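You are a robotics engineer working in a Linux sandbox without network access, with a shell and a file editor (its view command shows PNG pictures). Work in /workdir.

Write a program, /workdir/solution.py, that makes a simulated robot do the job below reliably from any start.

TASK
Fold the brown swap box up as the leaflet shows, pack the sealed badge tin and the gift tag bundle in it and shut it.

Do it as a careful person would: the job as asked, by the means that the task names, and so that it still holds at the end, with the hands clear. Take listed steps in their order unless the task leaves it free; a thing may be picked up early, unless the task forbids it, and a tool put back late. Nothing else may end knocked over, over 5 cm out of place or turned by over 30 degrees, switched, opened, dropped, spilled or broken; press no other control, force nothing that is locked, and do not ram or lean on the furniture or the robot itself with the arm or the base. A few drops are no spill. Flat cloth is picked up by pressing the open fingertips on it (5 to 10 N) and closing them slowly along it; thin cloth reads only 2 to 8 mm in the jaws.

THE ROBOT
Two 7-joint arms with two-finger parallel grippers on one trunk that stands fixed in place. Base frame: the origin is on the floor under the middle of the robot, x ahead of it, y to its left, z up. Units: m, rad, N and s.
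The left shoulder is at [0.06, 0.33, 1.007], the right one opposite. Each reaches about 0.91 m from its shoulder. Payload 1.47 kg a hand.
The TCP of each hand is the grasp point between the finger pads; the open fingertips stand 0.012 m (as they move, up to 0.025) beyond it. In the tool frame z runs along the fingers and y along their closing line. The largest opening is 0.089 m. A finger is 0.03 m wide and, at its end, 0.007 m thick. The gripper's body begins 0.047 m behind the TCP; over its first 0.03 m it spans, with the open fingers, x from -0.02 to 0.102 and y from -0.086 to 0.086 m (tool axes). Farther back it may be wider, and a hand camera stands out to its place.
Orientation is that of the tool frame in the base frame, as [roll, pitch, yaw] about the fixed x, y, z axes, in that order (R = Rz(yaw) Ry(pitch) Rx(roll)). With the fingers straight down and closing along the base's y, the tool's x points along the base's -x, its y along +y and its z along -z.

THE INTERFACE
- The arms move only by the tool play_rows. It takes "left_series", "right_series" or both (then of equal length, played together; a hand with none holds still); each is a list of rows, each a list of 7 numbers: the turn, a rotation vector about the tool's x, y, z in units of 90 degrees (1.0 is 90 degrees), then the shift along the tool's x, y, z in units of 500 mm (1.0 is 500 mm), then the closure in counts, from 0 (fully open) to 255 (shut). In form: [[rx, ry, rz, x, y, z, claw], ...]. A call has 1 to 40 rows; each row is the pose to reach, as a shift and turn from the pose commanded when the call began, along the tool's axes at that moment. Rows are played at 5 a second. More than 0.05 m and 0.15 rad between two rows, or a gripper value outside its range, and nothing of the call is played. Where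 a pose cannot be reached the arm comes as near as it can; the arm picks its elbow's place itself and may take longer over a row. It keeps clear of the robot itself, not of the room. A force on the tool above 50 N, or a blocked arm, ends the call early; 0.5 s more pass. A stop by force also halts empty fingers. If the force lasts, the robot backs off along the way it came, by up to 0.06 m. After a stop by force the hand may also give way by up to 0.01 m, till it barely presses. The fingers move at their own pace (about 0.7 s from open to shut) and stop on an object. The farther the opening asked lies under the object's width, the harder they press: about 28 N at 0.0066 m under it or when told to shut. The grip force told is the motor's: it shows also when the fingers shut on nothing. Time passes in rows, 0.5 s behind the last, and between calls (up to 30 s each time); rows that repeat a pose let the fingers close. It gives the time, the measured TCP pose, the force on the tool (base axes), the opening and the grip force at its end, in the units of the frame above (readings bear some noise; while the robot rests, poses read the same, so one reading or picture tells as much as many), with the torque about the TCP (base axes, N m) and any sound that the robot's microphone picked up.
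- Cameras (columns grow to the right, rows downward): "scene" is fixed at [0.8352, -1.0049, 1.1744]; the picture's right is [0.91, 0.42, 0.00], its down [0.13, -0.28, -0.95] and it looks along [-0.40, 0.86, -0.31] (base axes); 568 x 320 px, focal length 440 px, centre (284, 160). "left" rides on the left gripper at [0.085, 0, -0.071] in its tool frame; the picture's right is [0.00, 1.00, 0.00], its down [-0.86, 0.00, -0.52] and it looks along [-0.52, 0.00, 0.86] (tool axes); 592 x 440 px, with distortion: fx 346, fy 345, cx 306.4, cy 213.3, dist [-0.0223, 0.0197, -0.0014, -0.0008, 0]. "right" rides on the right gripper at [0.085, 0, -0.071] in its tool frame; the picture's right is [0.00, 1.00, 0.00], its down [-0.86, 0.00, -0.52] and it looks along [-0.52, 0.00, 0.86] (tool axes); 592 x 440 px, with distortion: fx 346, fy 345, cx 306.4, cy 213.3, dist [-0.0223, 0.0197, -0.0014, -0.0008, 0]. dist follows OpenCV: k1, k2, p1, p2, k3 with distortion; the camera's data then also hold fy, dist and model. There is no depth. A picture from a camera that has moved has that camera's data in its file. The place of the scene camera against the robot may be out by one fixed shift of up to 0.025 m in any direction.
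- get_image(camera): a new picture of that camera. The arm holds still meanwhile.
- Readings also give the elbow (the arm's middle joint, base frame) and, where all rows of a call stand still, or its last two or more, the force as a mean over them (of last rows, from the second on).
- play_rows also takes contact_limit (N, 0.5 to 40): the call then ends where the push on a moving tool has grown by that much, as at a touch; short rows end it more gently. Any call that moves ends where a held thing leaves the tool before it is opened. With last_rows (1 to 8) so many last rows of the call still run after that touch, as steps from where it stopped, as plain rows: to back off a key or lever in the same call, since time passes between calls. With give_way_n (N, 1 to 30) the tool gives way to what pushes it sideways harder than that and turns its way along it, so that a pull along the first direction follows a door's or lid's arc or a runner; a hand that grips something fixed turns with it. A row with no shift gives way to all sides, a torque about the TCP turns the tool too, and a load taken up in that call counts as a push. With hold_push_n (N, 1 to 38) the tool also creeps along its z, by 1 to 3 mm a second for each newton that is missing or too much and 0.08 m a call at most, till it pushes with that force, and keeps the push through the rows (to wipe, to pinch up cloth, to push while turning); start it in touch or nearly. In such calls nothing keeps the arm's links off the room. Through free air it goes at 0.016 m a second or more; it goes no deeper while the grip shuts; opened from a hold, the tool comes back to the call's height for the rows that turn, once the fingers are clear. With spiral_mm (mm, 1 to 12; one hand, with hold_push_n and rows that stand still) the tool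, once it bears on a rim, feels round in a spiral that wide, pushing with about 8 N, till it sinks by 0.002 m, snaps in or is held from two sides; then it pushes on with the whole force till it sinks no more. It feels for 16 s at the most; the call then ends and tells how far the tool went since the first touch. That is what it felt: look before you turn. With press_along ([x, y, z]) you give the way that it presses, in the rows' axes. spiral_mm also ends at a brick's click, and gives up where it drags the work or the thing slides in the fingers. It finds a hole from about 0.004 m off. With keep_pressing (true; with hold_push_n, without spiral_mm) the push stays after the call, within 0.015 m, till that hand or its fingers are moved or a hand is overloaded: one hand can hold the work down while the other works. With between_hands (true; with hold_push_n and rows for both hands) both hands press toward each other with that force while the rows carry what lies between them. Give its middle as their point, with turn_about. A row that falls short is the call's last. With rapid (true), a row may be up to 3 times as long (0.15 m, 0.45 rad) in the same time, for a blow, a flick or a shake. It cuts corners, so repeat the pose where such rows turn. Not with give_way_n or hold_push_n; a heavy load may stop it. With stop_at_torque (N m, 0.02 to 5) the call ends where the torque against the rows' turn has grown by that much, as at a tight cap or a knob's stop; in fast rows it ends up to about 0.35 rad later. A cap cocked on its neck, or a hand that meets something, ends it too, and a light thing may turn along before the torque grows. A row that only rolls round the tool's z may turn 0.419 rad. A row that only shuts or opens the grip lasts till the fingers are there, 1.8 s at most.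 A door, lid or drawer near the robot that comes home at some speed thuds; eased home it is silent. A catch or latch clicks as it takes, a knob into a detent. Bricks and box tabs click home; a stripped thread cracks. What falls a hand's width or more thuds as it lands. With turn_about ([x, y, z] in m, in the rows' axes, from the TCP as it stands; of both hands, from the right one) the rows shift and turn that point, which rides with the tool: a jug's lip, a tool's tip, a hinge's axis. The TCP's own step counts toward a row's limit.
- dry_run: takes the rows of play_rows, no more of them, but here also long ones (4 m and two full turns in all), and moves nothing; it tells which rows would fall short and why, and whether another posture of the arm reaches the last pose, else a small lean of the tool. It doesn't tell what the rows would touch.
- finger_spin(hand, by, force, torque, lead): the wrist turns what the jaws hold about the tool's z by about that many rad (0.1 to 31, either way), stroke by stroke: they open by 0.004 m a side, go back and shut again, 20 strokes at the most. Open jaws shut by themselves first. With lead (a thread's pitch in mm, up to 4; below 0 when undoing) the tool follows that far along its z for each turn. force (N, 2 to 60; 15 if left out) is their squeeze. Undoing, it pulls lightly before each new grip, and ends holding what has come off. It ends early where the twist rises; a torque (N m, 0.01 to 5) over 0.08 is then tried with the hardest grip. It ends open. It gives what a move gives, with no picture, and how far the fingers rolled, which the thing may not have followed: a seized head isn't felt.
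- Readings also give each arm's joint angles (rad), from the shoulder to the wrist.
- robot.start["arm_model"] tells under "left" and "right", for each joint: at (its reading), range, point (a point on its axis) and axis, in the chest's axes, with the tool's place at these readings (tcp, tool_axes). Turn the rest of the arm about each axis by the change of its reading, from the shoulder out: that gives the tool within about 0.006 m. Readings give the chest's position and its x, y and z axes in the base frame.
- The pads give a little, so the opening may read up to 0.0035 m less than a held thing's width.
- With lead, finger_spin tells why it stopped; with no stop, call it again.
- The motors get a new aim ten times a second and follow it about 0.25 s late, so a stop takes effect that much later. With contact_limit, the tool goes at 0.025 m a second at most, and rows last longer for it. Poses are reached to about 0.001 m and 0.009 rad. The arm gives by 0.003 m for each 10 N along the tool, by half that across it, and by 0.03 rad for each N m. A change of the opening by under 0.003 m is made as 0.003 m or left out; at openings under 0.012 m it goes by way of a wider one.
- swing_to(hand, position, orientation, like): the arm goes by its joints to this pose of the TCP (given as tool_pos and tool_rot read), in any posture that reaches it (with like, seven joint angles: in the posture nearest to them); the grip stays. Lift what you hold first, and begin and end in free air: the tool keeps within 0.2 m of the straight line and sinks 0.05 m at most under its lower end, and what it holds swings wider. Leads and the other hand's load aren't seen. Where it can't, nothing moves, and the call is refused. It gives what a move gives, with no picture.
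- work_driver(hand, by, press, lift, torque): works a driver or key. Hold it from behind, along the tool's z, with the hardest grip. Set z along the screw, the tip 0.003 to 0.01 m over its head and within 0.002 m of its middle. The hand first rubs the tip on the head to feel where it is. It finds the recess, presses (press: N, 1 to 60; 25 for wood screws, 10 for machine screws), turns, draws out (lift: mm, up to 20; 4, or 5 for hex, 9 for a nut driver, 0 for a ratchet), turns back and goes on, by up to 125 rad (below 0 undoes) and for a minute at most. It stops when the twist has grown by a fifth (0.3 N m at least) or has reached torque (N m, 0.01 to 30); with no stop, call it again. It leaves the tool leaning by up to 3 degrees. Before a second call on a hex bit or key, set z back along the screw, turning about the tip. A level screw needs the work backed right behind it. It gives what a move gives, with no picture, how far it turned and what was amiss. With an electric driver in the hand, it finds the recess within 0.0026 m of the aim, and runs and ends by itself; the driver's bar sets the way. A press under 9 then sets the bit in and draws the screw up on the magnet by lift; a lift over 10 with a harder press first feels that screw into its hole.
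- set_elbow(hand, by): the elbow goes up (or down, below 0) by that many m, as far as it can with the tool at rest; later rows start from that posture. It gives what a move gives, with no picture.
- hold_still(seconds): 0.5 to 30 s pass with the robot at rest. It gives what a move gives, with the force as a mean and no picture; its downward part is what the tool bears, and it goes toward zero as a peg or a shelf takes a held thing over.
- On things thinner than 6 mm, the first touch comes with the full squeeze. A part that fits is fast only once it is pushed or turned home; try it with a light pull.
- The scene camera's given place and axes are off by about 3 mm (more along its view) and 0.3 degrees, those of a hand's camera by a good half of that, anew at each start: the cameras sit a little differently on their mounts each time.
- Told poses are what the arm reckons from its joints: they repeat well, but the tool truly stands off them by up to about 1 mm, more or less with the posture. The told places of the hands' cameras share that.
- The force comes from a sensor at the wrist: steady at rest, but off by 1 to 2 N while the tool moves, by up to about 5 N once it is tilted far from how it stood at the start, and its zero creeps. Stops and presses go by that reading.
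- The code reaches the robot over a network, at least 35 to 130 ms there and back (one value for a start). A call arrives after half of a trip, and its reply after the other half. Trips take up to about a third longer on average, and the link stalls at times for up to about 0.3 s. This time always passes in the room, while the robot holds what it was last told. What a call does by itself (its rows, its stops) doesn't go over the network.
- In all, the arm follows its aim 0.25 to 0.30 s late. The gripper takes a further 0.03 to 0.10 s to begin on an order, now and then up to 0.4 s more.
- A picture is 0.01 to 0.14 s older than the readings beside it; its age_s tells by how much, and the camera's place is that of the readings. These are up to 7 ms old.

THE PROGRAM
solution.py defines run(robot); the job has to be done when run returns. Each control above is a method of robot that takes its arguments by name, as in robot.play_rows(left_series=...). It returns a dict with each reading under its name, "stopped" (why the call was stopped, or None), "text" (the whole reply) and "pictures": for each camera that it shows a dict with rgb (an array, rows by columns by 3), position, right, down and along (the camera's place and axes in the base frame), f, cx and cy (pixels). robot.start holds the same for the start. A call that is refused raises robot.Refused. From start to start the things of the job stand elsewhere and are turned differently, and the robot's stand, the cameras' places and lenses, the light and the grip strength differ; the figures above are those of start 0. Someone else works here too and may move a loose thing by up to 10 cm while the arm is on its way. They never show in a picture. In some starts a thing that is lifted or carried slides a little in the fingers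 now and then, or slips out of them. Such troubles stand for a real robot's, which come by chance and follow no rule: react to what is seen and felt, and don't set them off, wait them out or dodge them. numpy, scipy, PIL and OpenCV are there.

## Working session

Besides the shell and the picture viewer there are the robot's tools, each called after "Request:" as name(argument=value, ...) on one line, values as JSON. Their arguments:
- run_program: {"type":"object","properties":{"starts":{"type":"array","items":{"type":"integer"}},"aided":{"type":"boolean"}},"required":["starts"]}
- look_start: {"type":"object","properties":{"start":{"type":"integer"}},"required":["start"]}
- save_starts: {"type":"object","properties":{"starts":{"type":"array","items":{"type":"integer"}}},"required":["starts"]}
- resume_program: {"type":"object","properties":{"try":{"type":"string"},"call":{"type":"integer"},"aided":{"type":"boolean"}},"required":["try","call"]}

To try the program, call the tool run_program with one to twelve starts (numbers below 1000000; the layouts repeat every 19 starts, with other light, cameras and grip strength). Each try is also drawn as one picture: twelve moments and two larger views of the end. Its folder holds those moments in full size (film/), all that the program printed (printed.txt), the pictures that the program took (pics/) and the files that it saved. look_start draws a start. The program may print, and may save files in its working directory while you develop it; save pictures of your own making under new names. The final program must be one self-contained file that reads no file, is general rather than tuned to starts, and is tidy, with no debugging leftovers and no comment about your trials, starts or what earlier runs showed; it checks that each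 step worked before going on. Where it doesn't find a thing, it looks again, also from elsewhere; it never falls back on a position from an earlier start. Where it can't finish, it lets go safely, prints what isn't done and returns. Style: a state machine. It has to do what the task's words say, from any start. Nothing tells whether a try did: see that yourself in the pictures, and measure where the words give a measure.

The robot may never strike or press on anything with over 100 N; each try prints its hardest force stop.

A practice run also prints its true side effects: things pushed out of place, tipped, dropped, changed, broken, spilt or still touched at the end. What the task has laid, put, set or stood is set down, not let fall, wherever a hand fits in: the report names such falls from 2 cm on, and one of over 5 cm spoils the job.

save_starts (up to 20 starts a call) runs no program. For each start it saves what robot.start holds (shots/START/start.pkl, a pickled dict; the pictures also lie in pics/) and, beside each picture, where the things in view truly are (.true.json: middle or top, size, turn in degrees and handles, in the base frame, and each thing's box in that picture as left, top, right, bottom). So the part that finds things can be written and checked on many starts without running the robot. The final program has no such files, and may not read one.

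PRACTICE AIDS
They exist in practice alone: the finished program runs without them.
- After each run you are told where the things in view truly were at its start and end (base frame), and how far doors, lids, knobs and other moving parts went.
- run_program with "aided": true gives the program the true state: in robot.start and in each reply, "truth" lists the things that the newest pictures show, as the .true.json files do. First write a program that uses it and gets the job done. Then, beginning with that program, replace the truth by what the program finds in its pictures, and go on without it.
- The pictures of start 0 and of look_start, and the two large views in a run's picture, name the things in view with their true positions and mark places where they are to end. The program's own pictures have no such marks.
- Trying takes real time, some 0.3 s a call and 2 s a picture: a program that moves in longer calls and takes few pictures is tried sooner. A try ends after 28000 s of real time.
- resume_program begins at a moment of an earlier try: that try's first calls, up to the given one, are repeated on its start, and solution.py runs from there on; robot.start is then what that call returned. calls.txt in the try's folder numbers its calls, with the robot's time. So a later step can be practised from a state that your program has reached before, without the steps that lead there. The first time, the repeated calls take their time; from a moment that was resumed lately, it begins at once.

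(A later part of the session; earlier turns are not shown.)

```bash
cd /workdir; ls; ls dev; cat dev/base.py
```

```text
dev
pics
runs
shots
solution.py
start0
base.py
e1.py
e10.py
e11.py
e12.py
e13.py
e14.py
e15.py
e16.py
e17.py
e18.py
e19.py
e2.py
e20.py
e3.py
e4.py
e5.py
e6.py
e7.py
e8.py
e9.py
kin.py
lab.py
lay.py
mk.sh
show.py
sk.py
t1.py
t2.py
vis.py
import numpy as np, cv2, json, pickle, time
from scipy.spatial.transform import Rotation as Rot, Slerp
HANDS=('left','right')
Z=np.array([0,0,1.0])
def unit(v):
    v=np.asarray(v,float); return v/np.linalg.norm(v)
def frame(z,y):
    z=unit(z); y=np.asarray(y,float); y=unit(y-z*(y@z)); return np.column_stack([np.cross(y,z),y,z])
def rpy(R): return [float(a) for a in Rot.from_matrix(R).as_euler('xyz')]
def rot(axis,deg): return Rot.from_rotvec(unit(axis)*np.radians(deg)).as_matrix()
def rv(R): return Rot.from_matrix(R).as_rotvec()
CAM_P=np.array([0.085,0,-0.071]); CAM_R=np.array([[0,1,0],[-0.8552,0,-0.5182],[-0.5182,0,0.8552]]).T
def cam_pose(eye,target,down):
    a=unit(np.array(target)-np.array(eye)); d=np.array(down,float); d=unit(d-a*(d@a)); r=np.cross(d,a)
    R=np.column_stack([r,d,a])@CAM_R.T
    return np.array(eye)-R@CAM_P,R
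def counts(w): return float(np.clip(255*(1-w/0.0887),0,255))
class Rig:
    def __init__(s,robot):
        s.r=robot; s.last=robot.start; s.cmd={}; s.claw={}
        for h in HANDS:
            s.sync(h); s.claw[h]=counts(s.last[h+'_width'])
            if s.claw[h]>245: s.claw[h]=255
    def meas(s,h): return np.array(s.last[h+'_tool_pos']),Rot.from_euler('xyz',s.last[h+'_tool_rot']).as_matrix()
    def force(s,h): return np.array(s.last[h+'_wrist_force'])
    def sync(s,h): s.cmd[h]=s.meas(h)
    def swing(s,h,p,R,**k):
        s.last=s.r.swing_to(hand=h,position=[float(a) for a in p],orientation=rpy(R),**k); s.sync(h); return s.last
    def rows(s,h,poses):
        p0,R0=s.cmd[h]
        return [[float(a) for a in rv(R0.T@R)/(np.pi/2)]+[float(a) for a in R0.T@(p-p0)/0.5]+[float(c)] for p,R,c in poses]
    def play(s,paths,step=0.03,turn=0.13,**k):
        """paths: {hand: [(p,R[,claw]),...]} equal length"""
        n=len(next(iter(paths.values())))
        cur={h:(s.cmd[h][0],s.cmd[h][1],s.claw[h]) for h in paths}
        out={h:[] for h in paths}
        for i in range(n):
            nxt={h:(np.array(paths[h][i][0],float),paths[h][i][1],paths[h][i][2] if len(paths[h][i])>2 else cur[h][2]) for h in paths}
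            m=max(max(np.linalg.norm(nxt[h][0]-cur[h][0])/step,np.linalg.norm(rv(cur[h][1].T@nxt[h][1]))/turn) for h in paths)
            m=max(1,int(np.ceil(m-1e-6)))
            for h in paths:
                w=rv(cur[h][1].T@nxt[h][1])
                for j in range(1,m+1):
                    t=j/m
                    out[h].append((cur[h][0]+(nxt[h][0]-cur[h][0])*t,cur[h][1]@Rot.from_rotvec(w*t).as_matrix(),cur[h][2]+(nxt[h][2]-cur[h][2])*t))
            cur=nxt
        N=len(next(iter(out.values())))
        for a in range(0,N,40):
            args={h+'_series':s.rows(h,out[h][a:a+40]) for h in paths}
            s.last=s.r.play_rows(**args,**k)
            for h in paths:
                e=out[h][a:a+40][-1]; s.cmd[h]=(e[0],e[1]); s.claw[h]=e[2]
            short='out of reach' in s.last['text']
            if s.last['stopped'] and 'as much as was asked' in s.last['stopped'] and not short:
                for h in paths: s.sync(h)
                break
            if s.last['stopped'] or short:
                print('  !!',(s.last['stopped'] or '')[:75],[l for l in s.last['text'].split('\n') if 'out of reach' in l])
                for h in paths: s.sync(h)
                break
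        return s.last
    def go(s,h,p,R=None,claw=None,**k):
        return s.play({h:[(p,s.cmd[h][1] if R is None else R,s.claw[h] if claw is None else claw)]},**k)
    def grip(s,h,c): return s.go(h,s.cmd[h][0],claw=c)
    def pic(s,c):
        r=s.r.get_image(camera=c); s.truth=r.get('truth'); return r['pictures'][c]

TZ=0.735
def tip_len(w):
    """how far the fingertips stand beyond the TCP at opening w"""
    y=0.035465-(0.0887-w)/2
    return 0.012+np.sqrt(0.055**2-y*y)-0.042039
SHORT={'left side':'LS','right side':'RS','left front ear':'LFE','right front ear':'RFE','left back ear':'LBE','right back ear':'RBE','front wall':'FW','wall top':'WT','inner wall':'IW','back wall':'BW','lid':'LID','left lid wing':'LW','right lid wing':'RW','lid flap':'FL'}
def angles(truth):
    T={t['name']:t for t in truth}
    o=' '.join(f"{SHORT[n]}={T['brown swap box '+n]['now']:.0f}" for n in SHORT if 'brown swap box '+n in T and abs(T['brown swap box '+n]['now'])>0.5)
    b=T.get('brown swap box')
    return o+(f" |{b['centre'][0]*1000:.0f},{b['centre'][1]*1000:.0f},{b['yaw']:.0f}"+(f" tilt {b['tilt']} z {b['centre'][2]}" if b['tilt'] else '') if b else '')
def true_pose(truth):
    T={t['name']:t for t in truth}
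    b=T['brown swap box']; c=np.array(b['centre']); a=np.radians(b['yaw'])
    loc={'left side':(-76.5,0),'right side':(76.5,0),'front wall':(0,-76.5),'back wall':(0,76.5)}
    A=[(0,0)];B=[c[:2]]
    for n,l in loc.items():
        if 'brown swap box '+n in T: A.append(l);B.append(T['brown swap box '+n]['pivot'][:2])
    A=np.array(A)/1000;B=np.array(B); ma=A.mean(0);mb=B.mean(0)
    if len(A)>=4:
        a0=A-ma;b0=B-mb; a2=np.arctan2((a0[:,0]*b0[:,1]-a0[:,1]*b0[:,0]).sum(),(a0*b0).sum()); a+=0.5*((a2-a+np.pi)%(2*np.pi)-np.pi)
    R=rot(Z,np.degrees(a)); o=mb-R[:2,:2]@ma
    return np.array([o[0],o[1],TZ]),R
def press(g,h,n,rows=8,d=None,**k):
    p,R=g.cmd[h]; d=-Z if d is None else d
    g.play({h:[(p,R)]*rows},hold_push_n=n,keep_pressing=True,press_along=[float(a) for a in R.T@d],**k); g.sync(h)
    return g.last
```

```bash
cd /workdir/dev; cat lab.py sk.py; cat mk.sh; cat e18.py e20.py
```

```text
class Lab(Rig):
    def __init__(s,robot):
        super().__init__(robot)
        st=robot.start if 'arm_model' in robot.start else pickle.load(open('/workdir/shots/10/start.pkl','rb'))
        s.arm={h:Arm(st,h) for h in HANDS}
    def locate(s,cam='scene'):
        if cam: s.pic(cam); T=s.truth
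        else: T=s.last['truth']
        s.o,s.B=true_pose(T); s.ex,s.ey=s.B[:,0],s.B[:,1]
    def W(s,v): return s.o+s.B@np.array(v,float)/1000
    def pose(s,tip,z,y,w=0.0,finger=0,cam=None):
        """tip (mm, box frame) of the middle (finger=0) or of the pad on the -y side (finger=-1); z,y tool axes in box frame; cam: side the camera should be on"""
        R=s.B@frame(z,y); p=s.W(tip)-R[:,2]*tip_len(w)-finger*R[:,1]*w/2
        if cam is not None and R[:,0]@(s.B@np.array(cam,float))<0: R=R@np.diag([-1.,-1,1])
        return p,R,counts(w)
    def tip(s,h,toward=None):
        p,R=s.meas(h); w=s.last[h+'_width']; p=p+R[:,2]*tip_len(w)
        if toward is not None: p=p+np.sign(R[:,1]@(s.B@np.array(toward,float)))*R[:,1]*w/2
        return s.B.T@(p-s.o)*1000
    def st(s,tag,h,toward=None):
        print(tag,np.round(s.tip(h,toward),1).tolist(),'F',np.round(s.B.T@s.force(h),1).tolist(),'d',np.round(s.B.T@(s.meas(h)[0]-s.cmd[h][0])*1000,1).tolist(),angles(s.last['truth']),flush=True)
        snd=[l for l in s.last['text'].split('\n') if 'sound' in l or 'click' in l or 'heard' in l]
        if snd: print('   SOUND',snd)
    def approach(s,h,pose,up=0.09,gap=0.0):
        p,R,c=pose
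        q,e=s.arm[h].ik(p,R)
        if e[0]>1e-3: print('IK fails',h,e,q)
        q2,e=s.arm[h].ik(p+Z*up,R,q[0])
        if s.cmd[h][0][2]<p[2]+up-0.02: s.go(h,[*s.cmd[h][0][:2],p[2]+up])
        s.swing(h,p+Z*up,R,like=[float(a) for a in q2[0]])
        s.go(h,p+Z*gap,R,c)
    def hold(s,h,pose,n):
        p,R,c=pose; s.approach(h,pose,gap=0.007)
        s.go(h,p-Z*0.005,step=0.002,contact_limit=3); press(s,h,n,rows=10)
    def push(s,h,path,n,d,**k):
        R=s.cmd[h][1]; s.play({h:path},hold_push_n=n,press_along=[float(a) for a in R.T@d],**k); s.sync(h)
    def park(s,h):
        sg=1 if h=='left' else -1
        p=s.cmd[h][0]; s.go(h,[p[0],p[1],max(p[2],0.88)])
        R=frame(-Z,[sg,0,0]); R=R if R[1,0]*sg<0 else R@np.diag([-1.,-1,1])
        p=np.array([0.4,sg*0.36,0.98]); q,e=s.arm[h].ik(p,R); s.swing(h,p,R,like=[float(a) for a in q[0]])
def lean(d,deg):
    d=unit(d); return -Z*np.cos(np.radians(deg))-d*np.sin(np.radians(deg))
X=np.array([1.,0,0]); Y=np.array([0,1.,0])
def sind(a): return np.sin(np.radians(a))
def cosd(a): return np.cos(np.radians(a))
def edge_lift(g,h,hinge,n,L,cam,H=13,top=48,w=0.06,ds=4.5,verbose=False):
    hinge=np.array(hinge,float)
    P=lambda s,z,phi=4.5: g.pose(hinge+n*s+Z*z,lean(n,phi),-n,w=w,finger=-1,cam=cam)
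    sz=lambda: ((g.tip(h,n)-hinge)@n,g.tip(h,n)[2])
    g.approach(h,P(L+8,6)); g.go(h,*P(L+8,-5),step=0.002,contact_limit=5)
    g.push(h,[g.cmd[h]]*3,4,-Z); z0=sz()[1]
    g.go(h,*P(L+2,z0))
    g.push(h,[g.cmd[h]]*4,H,g.B@unit(-n-0.1*Z))
    g.push(h,[g.cmd[h]]*4,H,g.B@unit(-n)); g.st('push',h,n)
    s0,z0=sz(); th=0
    while th<top:
        p,R=g.cmd[h]; t=th+np.degrees(ds/L)/2; tang=-n*sind(t)+Z*cosd(t); ax=-n*cosd(t)-Z*sind(t)
        g.push(h,[(p+g.B@tang*ds/1000*(j+1)/3,R) for j in range(3)],H,g.B@ax)
        s,z=sz(); th=np.degrees(np.arcsin(np.clip((z-z0)/L,-1,1)))
        if verbose: g.st(f'lift {th:.0f} hinge {s-L*cosd(th):.1f}',h,n)
        if -g.force(h)@(g.B@ax)<H/2: print('slipped'); break
    g.st(f'top {th:.0f} hinge {s-L*cosd(th):.1f}',h,n)
    g.go(h,g.cmd[h][0]+g.B@(n*(L*(1-cosd(th))+20)+Z*8)/1000); g.sync(h); g.st('off',h,n)
def sweep(g,h,hinge,n,L,cam,phi0=25,th0=12,top=133,w=0.06,below=7,verbose=False):
    hinge=np.array(hinge,float)
    P=lambda s,z,phi: g.pose(hinge+n*s+Z*z,lean(n,phi),-n,w=w,finger=-1,cam=cam)
    def at(th):
        phi=np.interp(th,[45,90],[phi0,3]); b=np.interp(th,[th0,30,60],[below-2,below,below+2])
        a=min(b,b)  # contact this far up the pad
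        if th+phi<90:
            s=L*cosd(th)+1.5*sind(th)-a*sind(phi); z=1.5+L*sind(th)-1.5*cosd(th)-a*cosd(phi)
        else:
            r=L-a; s=r*cosd(th)+1.5*sind(th); z=1.5+r*sind(th)-1.5*cosd(th)
        return P(s,max(z,3+6*sind(phi)),phi)
    p,R,c=at(th0)
    g.go(h,p+g.B@n*0.008+Z*0.02,R,c); g.play({h:[(p+g.B@n*0.008,R,c),(p,R,c)]},step=0.01)
    ths=list(np.linspace(th0,top,25)[1:])
    if verbose:
        for k in range(0,24,4): g.play({h:[at(t) for t in ths[k:k+4]]}); g.st(f'sweep {ths[k+3]:.0f}',h,n)
    else: g.play({h:[at(t) for t in ths]}); g.st('swept',h,n)
    g.play({h:[at(t) for t in (top+10,top+20,top+20)]}); g.st('over',h,n)
    g.play({h:[at(t) for t in (135,125,115,105,95,85,75,65)]}); p=g.cmd[h][0]
    g.go(h,p+g.B@n*0.005+Z*0.03); g.st('released',h,n)
def tang(g,name):
    return {t['name']:t for t in g.last['truth']}['brown swap box '+name]['now']
def fold_ear(g,h,sx,sy,ths,yaxis,cam,top=140,r=32,verbose=True,z=-Z):
    H=np.array([sx*76.5,sy*73.2,1.5]); u=np.array([sx*cosd(ths),0,sind(ths)]); m=np.array([-sx*sind(ths),0,cosd(ths)])
    Rb=frame(z,yaxis)
    def at(e):
        d=sy*Y*cosd(e)+m*sind(e); o=sy*Y*sind(e)-m*cosd(e)
        c=H+u*34+d*r; oh=unit(o*[1,1,0])
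        off=1.5+16*abs(oh@Rb[:,0])+12.5*abs(oh@Rb[:,1])
        return g.pose(c+oh*off+Rb[:,2]*14,z,yaxis,cam=cam)
    g.approach(h,at(-20),up=0.06)
    es=np.linspace(-20,top,25)[1:]
    for k in range(0,24,4 if verbose else 24):
        g.play({h:[at(e) for e in es[k:k+(4 if verbose else 24)]]}); g.st(f'ear {es[min(k+3,23)]:.0f}',h)
    g.play({h:[at(e) for e in (120,100,80,65)]}); g.go(h,g.cmd[h][0]+Z*0.05); g.st('released',h)
E2=lambda a: np.array([cosd(a),sind(a)])
def front_up(g,h,cam=X):
    n=-Y; hinge=n*76.5
    edge_lift(g,h,n*121,n,45,cam,H=14,top=55,ds=4.5)
    g.locate(None)
    def P(s,z,phi,w=0.03,f=-1): return g.pose(hinge+n*s+Z*z,lean(n,phi),-n,w=w,finger=f,cam=cam)
    def Q(al,roll): return np.array([0,1.5])+43.1*E2(al)+6.9*E2(al+np.interp(roll,[0,60],[0,10]))
    def on(al,roll,r,w):
        t=al+roll; q=Q(al,roll)+r*E2(t)+1.5*E2(t-90)
        return P(q[0],q[1],90-t,w)
    g.go(h,*P(100,26,30)); g.play({h:[P(100,6,30),P(80,6,30),P(72,12,28),on(5,58,19,0.03)]},step=0.008)
    g.play({h:[on(5,58,19,w) for w in (0.02,0.01,0.003)]}); g.grip(h,255); g.st('grip',h,n)
    def ong(al,roll): p,R,c=on(al,roll,19,0.003); return p,R,255
    g.play({h:[ong(3,t) for t in np.linspace(65,130,10)]}); g.st('pre',h,n)
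    g.play({h:[ong(t,133-t*1.3) for t in np.linspace(10,75,10)]}); g.st('fw',h,n)
    g.play({h:[ong(t,55) for t in (60,50,40)]})
    p,R=g.cmd[h]; g.grip(h,counts(0.05)); g.go(h,p-R[:,2]*0.05,R,0); g.st('away',h,n)
def lift_off(g,h,d=0.08):
    g.sync(h); p,R=g.cmd[h]; g.go(h,p+Z*0.04); g.sync(h); g.go(h,g.cmd[h][0]+Z*(d-0.04))
def press_ears(g,h,n=15):
    P=lambda z,w: g.pose((0,80,z),-Z,X,w=w,cam=Y)
    g.approach(h,P(58,0.085),up=0.05); g.st('over ears',h)
    for z,w in ((48,0.085),(44,0.08),(40,0.072),(36,0.066)):
        g.go(h,*P(z,w),step=0.004); g.st(f'ears {z}',h)
    press(g,h,n); g.st('pressed',h)
def straddle(g,h,cam=X):
    n=-Y; hinge=n*76.5
    def P(s,z,phi,w=0.03,f=1): return g.pose(hinge+n*s+Z*z,lean(n,phi),-n,w=w,finger=f,cam=cam)
    def Q(al,roll): return np.array([0,1.5])+43.1*E2(al)+6.9*E2(al+np.interp(roll,[0,60,140,180],[0,5,25,80]))
    def on(al,roll,r,w=None):
        t=al+roll; q=Q(al,roll)+r*E2(t)+1.5*E2(t-90); s=q[0]+6*np.clip((190-t)/20,0,1)
        return P(s,q[1],0,min(0.08,max((4-s)/1000,0.008)) if w is None else w)
    g.go(h,*P(68,105,0,0.08)); g.go(h,*P(68,60,0,0.08)); g.st('start',h,-n)
    for al,ro,w in [(42,55,.08),(55,60,.08),(68,70,.08),(80,88,.07),(86,105,.05),(88,120,None),(90,135,None),(90,150,None),(90,165,None)]:
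        g.go(h,*on(al,ro,30 if ro<110 else 27,w),step=0.005); g.st(f'at {al} {ro}',h,-n)
    g.go(h,*P(-8,20,0,0.0095),step=0.005); g.st('pinch',h,-n); print(g.last[h+'_width'])
    g.grip(h,255); g.st('shut',h,-n); print(g.last[h+'_width'])
def front_up2(g,h,cam=X):
    n=-Y; hinge=n*76.5
    def P(s,z,phi,w=0.03,f=-1): return g.pose(hinge+n*s+Z*z,lean(n,phi),-n,w=w,finger=f,cam=cam)
    def Q(al,roll): return np.array([0,1.5])+43.1*E2(al)+6.9*E2(al+np.interp(roll,[0,60,150,170],[0,10,12,30]))
    def on(al,roll,r,w,phi=None):
        t=al+roll; q=Q(al,roll)+r*E2(t)+1.5*E2(t-90)
        return P(q[0],q[1],90-t if phi is None else phi,w)
    g.go(h,*P(100,26,30)); g.play({h:[P(100,6,30),P(80,6,30),P(72,12,28),on(5,58,19,0.03)]},step=0.008)
    g.play({h:[on(5,58,19,w) for w in (0.02,0.01,0.003)]}); g.grip(h,255); g.st('grip',h,n)
    def ong(al,roll): p,R,c=on(al,roll,19,0.003); return p,R,255
    g.play({h:[ong(3,t) for t in np.linspace(65,112,7)]}); g.st('pre',h,n)
    g.play({h:[on(3,112,19,w) for w in (0.015,0.03,0.04,0.04)]}); g.st('open',h,n)
    g.play({h:[on(0,t,r,0.04,phi) for t,r,phi in ((118,22,-15),(128,25,-8),(140,25,0),(152,25,4),(165,25,5),(175,25,5))]}); g.st('flat',h,n)
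    g.play({h:[on(0,t,r,0.04,phi) for t,r,phi in ((160,25,5),(140,25,5),(120,25,5),(100,25,3),(80,25,0),(78,19,0),(88,19,2))]}); g.st('back',h,n)
    g.play({h:[on(0,88,19,w) for w in (0.02,0.01,0.003)]}); g.grip(h,255); g.st('grip',h,n)
    g.play({h:[ong(t,88-t*0.55) for t in np.linspace(8,70,8)]}); g.st('fw',h,n)
    g.play({h:[ong(t,60) for t in (60,55)]})
    lift_off(g,'left'); g.locate(); press_ears(g,'left'); g.pic('left')
    g.play({h:[ong(t,72) for t in (45,33)]})
    p,R=g.cmd[h]; g.grip(h,counts(0.05)); g.go(h,p-R[:,2]*0.05,R,0); g.st('away',h,n)
def straddle2(g,h,cam=X):
    n=-Y; hinge=n*76.5
    def P(s,z,phi,w=0.03,f=-1): return g.pose(hinge+n*s+Z*z,lean(n,phi),-n,w=w,finger=f,cam=cam)
    def O(al,phi,w,r=34): q=np.array([0,1.5])+r*E2(al)+1.5*E2(al-90); return P(q[0],q[1],phi,w)
    g.go(h,*P(85,70,42,0.075)); g.play({h:[P(70,12,42,0.075),P(60,7,42,0.075),P(36,7,42,0.075)]},step=0.01); g.st('under',h,n)
    g.play({h:[O(a,phi,0.075) for a,phi in ((30,42),(45,45),(60,48),(75,52),(90,55))]},step=0.006); g.st('up',h,n)
    for phi,w,z in ((52,.045,35),(42,.039,35),(32,.035,35),(20,.032,35),(8,.029,35),(0,.024,31),(0,.017,26),(0,.012,22)):
        g.go(h,*P(1.5,z,phi,w),step=0.005); g.st(f'roll {phi} {w}',h,n)
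    g.go(h,*P(1.5,20,0,0.009),step=0.005); g.st('pinch',h,n); print(g.last[h+'_width'])
    g.grip(h,255); g.st('shut',h,n); print(g.last[h+'_width'])
#!/bin/bash
cd /workdir/dev; cat base.py kin.py lab.py sk.py "$@" > ../solution.py
def run(robot):
    g=Lab(robot); g.locate()
    g.park('right')
    g.hold('left',g.pose((0,35,3),lean(Y,42),Y,cam=X),28)
    h='right'
    for n in (-X,X):
        g.locate(None)
        edge_lift(g,h,n*76.5-Y*15,n,43.5,-Y)
        g.locate(None)
        sweep(g,h,n*76.5-Y*15,n,43.5,-Y,phi0=25 if n[0]<0 else 15,top=138)
    g.locate(None)
    fold_ear(g,h,1,-1,70,X,-Y,top=155,verbose=False)
    fold_ear(g,h,-1,-1,70,X,-Y,top=155,verbose=False)
    lift_off(g,'left'); g.park('left'); g.locate()
    g.hold('right',g.pose((0,-20,3),lean(-Y,35),Y,cam=X),8); g.locate(None)
    fold_ear(g,'left',-1,1,68,X,Y,top=160,r=29,verbose=False)
    fold_ear(g,'left',1,1,68,X,Y,top=160,r=29,verbose=False,z=lean(-X,10))
    g.park('left'); lift_off(g,'right'); g.park('right'); g.locate()
    g.hold('left',g.pose((0,30,3),lean(Y,35),Y,cam=X),28); g.locate(None); g.st('hold','left')
    front_up(g,'right')
    lift_off(g,'left'); g.pic('scene')
def run(robot):
    g=Lab(robot); g.locate()
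    front_up2(g,'right')
    g.locate(None)
    straddle2(g,'right')
    g.pic('scene'); g.pic('right'); g.pic('left')
```

```bash
cd /workdir/dev; cat kin.py vis.py show.py lay.py; ls ../runs ../pics; python3 lay.py
```

```text
class Arm:
    """Kinematics of one arm, for many poses at once."""
    def __init__(s,start,hand):
        m=start['arm_model'][hand]
        C=np.array(start['chest axes']).T; c=np.array(start['chest position'])
        s.at=np.array(m['at']); s.lo,s.hi=np.array(m['range']).T
        s.point=np.array(m['point'])@C.T+c
        ax=np.array(m['axis'])@C.T; s.axis=ax/np.linalg.norm(ax,axis=1)[:,None]
        s.tcp=C@np.array(m['tcp'])+c
        s.R0=Rot.from_matrix(C@np.array(m['tool_axes']).T).as_matrix()
        s.shoulder=s.point[0]
        s.K=np.array([np.cross(np.eye(3),a) for a in s.axis]); s.K2=s.K@s.K
        s.sign=np.sign(s.axis[0][2])
    def fk(s,q):
        q=np.atleast_2d(q); n=len(q); R=np.tile(np.eye(3),(n,1,1)); t=np.zeros((n,3))
        P=np.empty((n,7,3)); A=np.empty((n,7,3)); d=q-s.at; sn=np.sin(d); cs=1-np.cos(d)
        for j in range(7):
            P[:,j]=R@s.point[j]+t; A[:,j]=R@s.axis[j]
            R=R@(np.eye(3)+sn[:,j,None,None]*s.K[j]+cs[:,j,None,None]*s.K2[j])
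            t=P[:,j]-R@s.point[j]
        return R@s.tcp+t,R@s.R0,P,A
    def seed(s,p,R):
        """An elbow-up posture pointing at each pose, with the wrist rolled to suit."""
        d=p-0.2*R[:,:,2]-s.shoulder; r=np.hypot(d[:,0],d[:,1]); az=np.arctan2(d[:,1],d[:,0])
        q=np.zeros((len(p),7)); q[:,0]=s.sign*az
        q[:,1]=np.interp(r,[0.25,0.45,0.6,0.72],[-0.5,0.2,0.7,1.25]); q[:,3]=np.interp(r,[0.25,0.45,0.6,0.72],[2.7,2.0,1.3,0.5])
        q[:,5]=np.pi-q[:,3]-q[:,1]
        _,Rs,_,A=s.fk(q)
        M=Rs.transpose(0,2,1)@R
        roll=np.arctan2(M[:,1,0]-M[:,0,1],M[:,0,0]+M[:,1,1])
        q[:,6]=np.clip(roll*np.sign((A[:,6]*Rs[:,:,2]).sum(1)),s.lo[6],s.hi[6])
        return q
    def ik(s,p,R,q=None,iters=30):
        p=np.atleast_2d(p); R=np.reshape(R,(-1,3,3)); q=s.seed(p,R) if q is None else np.array(np.broadcast_to(q,(len(p),7)))
        for it in range(iters+1):
            pc,Rc,P,A=s.fk(q)
            e=np.hstack([p-pc,0.25*Rot.from_matrix(R@Rc.transpose(0,2,1)).as_rotvec()])
            err=np.linalg.norm(e,axis=1)
            if it==iters or err.max()<1e-4: break
            J=np.concatenate([np.cross(A,pc[:,None]-P),0.25*A],2).transpose(0,2,1)
            dq=(J.transpose(0,2,1)@np.linalg.solve(J@J.transpose(0,2,1)+4e-4*np.eye(6),e[:,:,None]))[:,:,0]
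            dq*=np.minimum(1,0.4/np.maximum(np.abs(dq).max(1),1e-9))[:,None]
            q=np.clip(q+dq,s.lo+0.03,s.hi-0.03)
        return q,err
import numpy as np, cv2, json
from PIL import Image
def load(path):
    c=json.load(open(path[:-4]+'.json')); c={k:(np.array(v) if isinstance(v,list) else v) for k,v in c.items()}
    c['rgb']=np.array(Image.open(path).convert('RGB')); return c
def project(c,P):
    d=np.asarray(P,float)-c['position']; z=d@c['along']; x=d@c['right']/z; y=d@c['down']/z
    if 'dist' in c:
        k1,k2,p1,p2,k3=c['dist']; r2=x*x+y*y; s=1+r2*(k1+r2*(k2+r2*k3))
        x,y=x*s+2*p1*x*y+p2*(r2+2*x*x),y*s+p1*(r2+2*y*y)+2*p2*x*y
    uv=np.stack([c['cx']+c['f']*x,c['cy']+c.get('fy',c['f'])*y],-1)
    uv[z<=0.01]=-1e4
    return uv
def ortho(c,o,yaw,x0,x1,y0,y1,res,z):
    xs=np.arange(x0,x1,res); ys=np.arange(y1,y0,-res); X,Y=np.meshgrid(xs,ys)
    a=np.radians(yaw); P=np.stack([o[0]+X*np.cos(a)-Y*np.sin(a),o[1]+X*np.sin(a)+Y*np.cos(a),np.full_like(X,z)],-1)
    uv=project(c,P).astype(np.float32)
    return cv2.remap(c['rgb'],uv[...,0],uv[...,1],cv2.INTER_CUBIC)
import sys,glob
from PIL import Image
import numpy as np
# usage: show.py run [cam] [first] [n] [cols] [scale]
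def grid(files,cols=3,scale=1.0,crop=None,gain=1.0,out='/workdir/pics/s.png'):
    from PIL import ImageDraw
    ims=[]
    for f in files:
        m=Image.open(f).convert('RGB')
        if crop: m=m.crop(crop)
        if gain!=1: m=Image.fromarray((255*(np.array(m)/255.)**(1/gain)).astype(np.uint8))
        m=m.resize((int(m.width*scale),int(m.height*scale)),Image.LANCZOS)
        ImageDraw.Draw(m).text((3,3),f.split('/')[-1][:-4],fill=(255,255,0)); ims.append(m)
    w=max(m.width for m in ims);h=max(m.height for m in ims); cols=min(cols,len(ims))
    M=Image.new('RGB',(w*cols,h*((len(ims)+cols-1)//cols)))
    for k,m in enumerate(ims): M.paste(m,((k%cols)*w,(k//cols)*h))
    M.save(out)
if __name__=='__main__':
    import argparse
    a=argparse.ArgumentParser(); a.add_argument('run'); a.add_argument('-c',default=''); a.add_argument('-s',default=':'); a.add_argument('-n',type=int,default=3); a.add_argument('-z',type=float,default=1); a.add_argument('-k',default=None); a.add_argument('-g',type=float,default=1.0); a.add_argument('-f',action='store_true'); a.add_argument('-i',default=None)
    a=a.parse_args()
    d=sorted(glob.glob(f'/workdir/runs/{a.run}*'))[-1]
    fs=sorted(glob.glob(d+('/film/*.png' if a.f else f'/pics/*{a.c}.png')))
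    if a.i: fs=[f for i in a.i.split(',') for f in fs if int(f.split('/')[-1].split('_')[0])==int(i)]
    else: fs=fs[slice(*[int(x) if x else None for x in a.s.split(':')])]
    print([f.split('/')[-1] for f in fs])
    grid(fs,a.n,a.z,tuple(map(int,a.k.split(','))) if a.k else None,a.g)
import json,glob,numpy as np,cv2,pickle
def things(k):
    T={}
    for f in sorted(glob.glob(f'/workdir/shots/{k}/pics/*.true.json')):
        L=json.load(open(f)); L=L if isinstance(L,list) else L['things']
        for t in L: T[t['name']]=t
    return T
if __name__=='__main__':
  for k in range(19):
    T=things(k)
    print(k,*[f"{n[:9]} {T[n]['centre'][0]:.3f} {T[n]['centre'][1]:.3f} {T[n].get('yaw')} |" for n in T if 'swap box ' not in n and 'centre' in T[n]])
../pics:
leaf0.png
leaf1.png
leaf2.png
m_left_0.png
m_left_1.png
m_right_0.png
m_right_1.png
m_scene_0.png
m_scene_1.png
o.png
o0.png
o1.png
s.png

../runs:
002_start6
003_start2
004_start10
005_start10
006_start10
007_start10
008_start10
009_start10
010_start10
011_start10
012_start10
013_start10
014_start10
015_start10
016_start10
017_start10
018_start10
019_start10
020_start10
021_start10
022_start10
023_start10
024_start10
025_start10
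026_start10
027_start10
028_start10
029_start10
0 brown swa 0.550 -0.074 -10.0 | sealed ba 0.772 -0.238 100.0 | gift tag  0.590 0.212 131.0 | tape meas 0.354 -0.099 -30.0 |
1 brown swa 0.546 0.045 -35.0 | sealed ba 0.757 -0.054 149.0 | gift tag  0.573 0.302 -123.0 | tape meas 0.319 0.007 -30.0 |
2 brown swa 0.600 0.011 -30.0 | sealed ba 0.878 -0.065 90.0 | gift tag  0.476 0.161 -24.0 | tape meas 0.389 0.007 -30.0 |
3 brown swa 0.555 0.085 -27.0 | sealed ba 0.729 -0.003 113.0 | gift tag  0.500 0.278 62.0 | tape meas 0.354 0.042 -30.0 |
4 brown swa 0.500 -0.249 116.0 | sealed ba 0.474 -0.531 149.0 | gift tag  0.523 -0.057 17.0 | felt pen 0.535 -0.668 -90.0 | tape meas 0.280 -0.121 -75.0 |
5 brown swa 0.606 0.158 -22.0 | sealed ba 0.838 -0.064 157.0 | gift tag  0.639 0.344 30.0 | tape meas 0.389 0.077 -30.0 |
6 brown swa 0.553 -0.165 -148.0 | sealed ba 0.821 -0.133 -95.0 | gift tag  0.563 0.134 98.0 | tape meas 0.354 -0.099 -30.0 | box leafl 0.809 0.230 -38.0 |
7 brown swa 0.599 -0.119 -32.0 | sealed ba 0.828 -0.063 -57.0 | gift tag  0.621 0.287 -26.0 | tape meas 0.319 0.007 -30.0 |
8 brown swa 0.525 0.100 -39.0 | sealed ba 0.788 -0.113 87.0 | gift tag  0.622 0.253 -51.0 | tape meas 0.319 0.007 -30.0 |
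9 brown swa 0.412 -0.348 -119.0 | sealed ba 0.675 -0.509 61.0 | gift tag  0.469 -0.156 -70.0 | felt pen 0.596 -0.626 -90.0 | black cad 0.565 -0.647 -90.0 |
10 brown swa 0.553 0.015 -22.0 | sealed ba 0.817 0.031 -119.0 | gift tag  0.451 0.208 -78.0 | tape meas 0.319 0.007 -30.0 |
11 brown swa 0.553 -0.003 -34.0 | sealed ba 0.750 -0.041 -16.0 | gift tag  0.578 0.240 163.0 | tape meas 0.319 0.007 -30.0 |
12 brown swa 0.512 0.020 -29.0 | sealed ba 0.753 0.079 176.0 | gift tag  0.495 0.319 -7.0 | tape meas 0.319 0.077 -30.0 |
13 brown swa 0.641 0.015 176.0 | sealed ba 0.695 0.259 95.0 | gift tag  0.509 0.197 151.0 | tape meas 0.389 0.007 -30.0 |
14 brown swa 0.633 0.000 178.0 | sealed ba 0.812 -0.084 93.0 | gift tag  0.508 0.161 152.0 | tape meas 0.354 -0.099 -30.0 |
15 brown swa 0.533 -0.060 -35.0 | sealed ba 0.760 -0.134 -151.0 | gift tag  0.398 0.138 -39.0 | tape meas 0.319 0.007 -30.0 |
16 brown swa 0.438 -0.284 -169.0 | sealed ba 0.686 -0.620 162.0 | gift tag  0.619 -0.182 -92.0 | felt pen 0.544 -0.716 -91.0 | tape meas 0.280 -0.221 -75.0 |
17 brown swa 0.581 0.003 -32.0 | sealed ba 0.861 0.020 -51.0 | gift tag  0.425 0.154 -167.0 | tape meas 0.319 0.077 -30.0 | felt pen 0.886 -0.129 -44.0 |
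18 brown swa 0.536 0.009 -31.0 | sealed ba 0.719 -0.080 -81.0 | gift tag  0.432 0.191 62.0 | tape meas 0.319 0.007 -30.0 |
```

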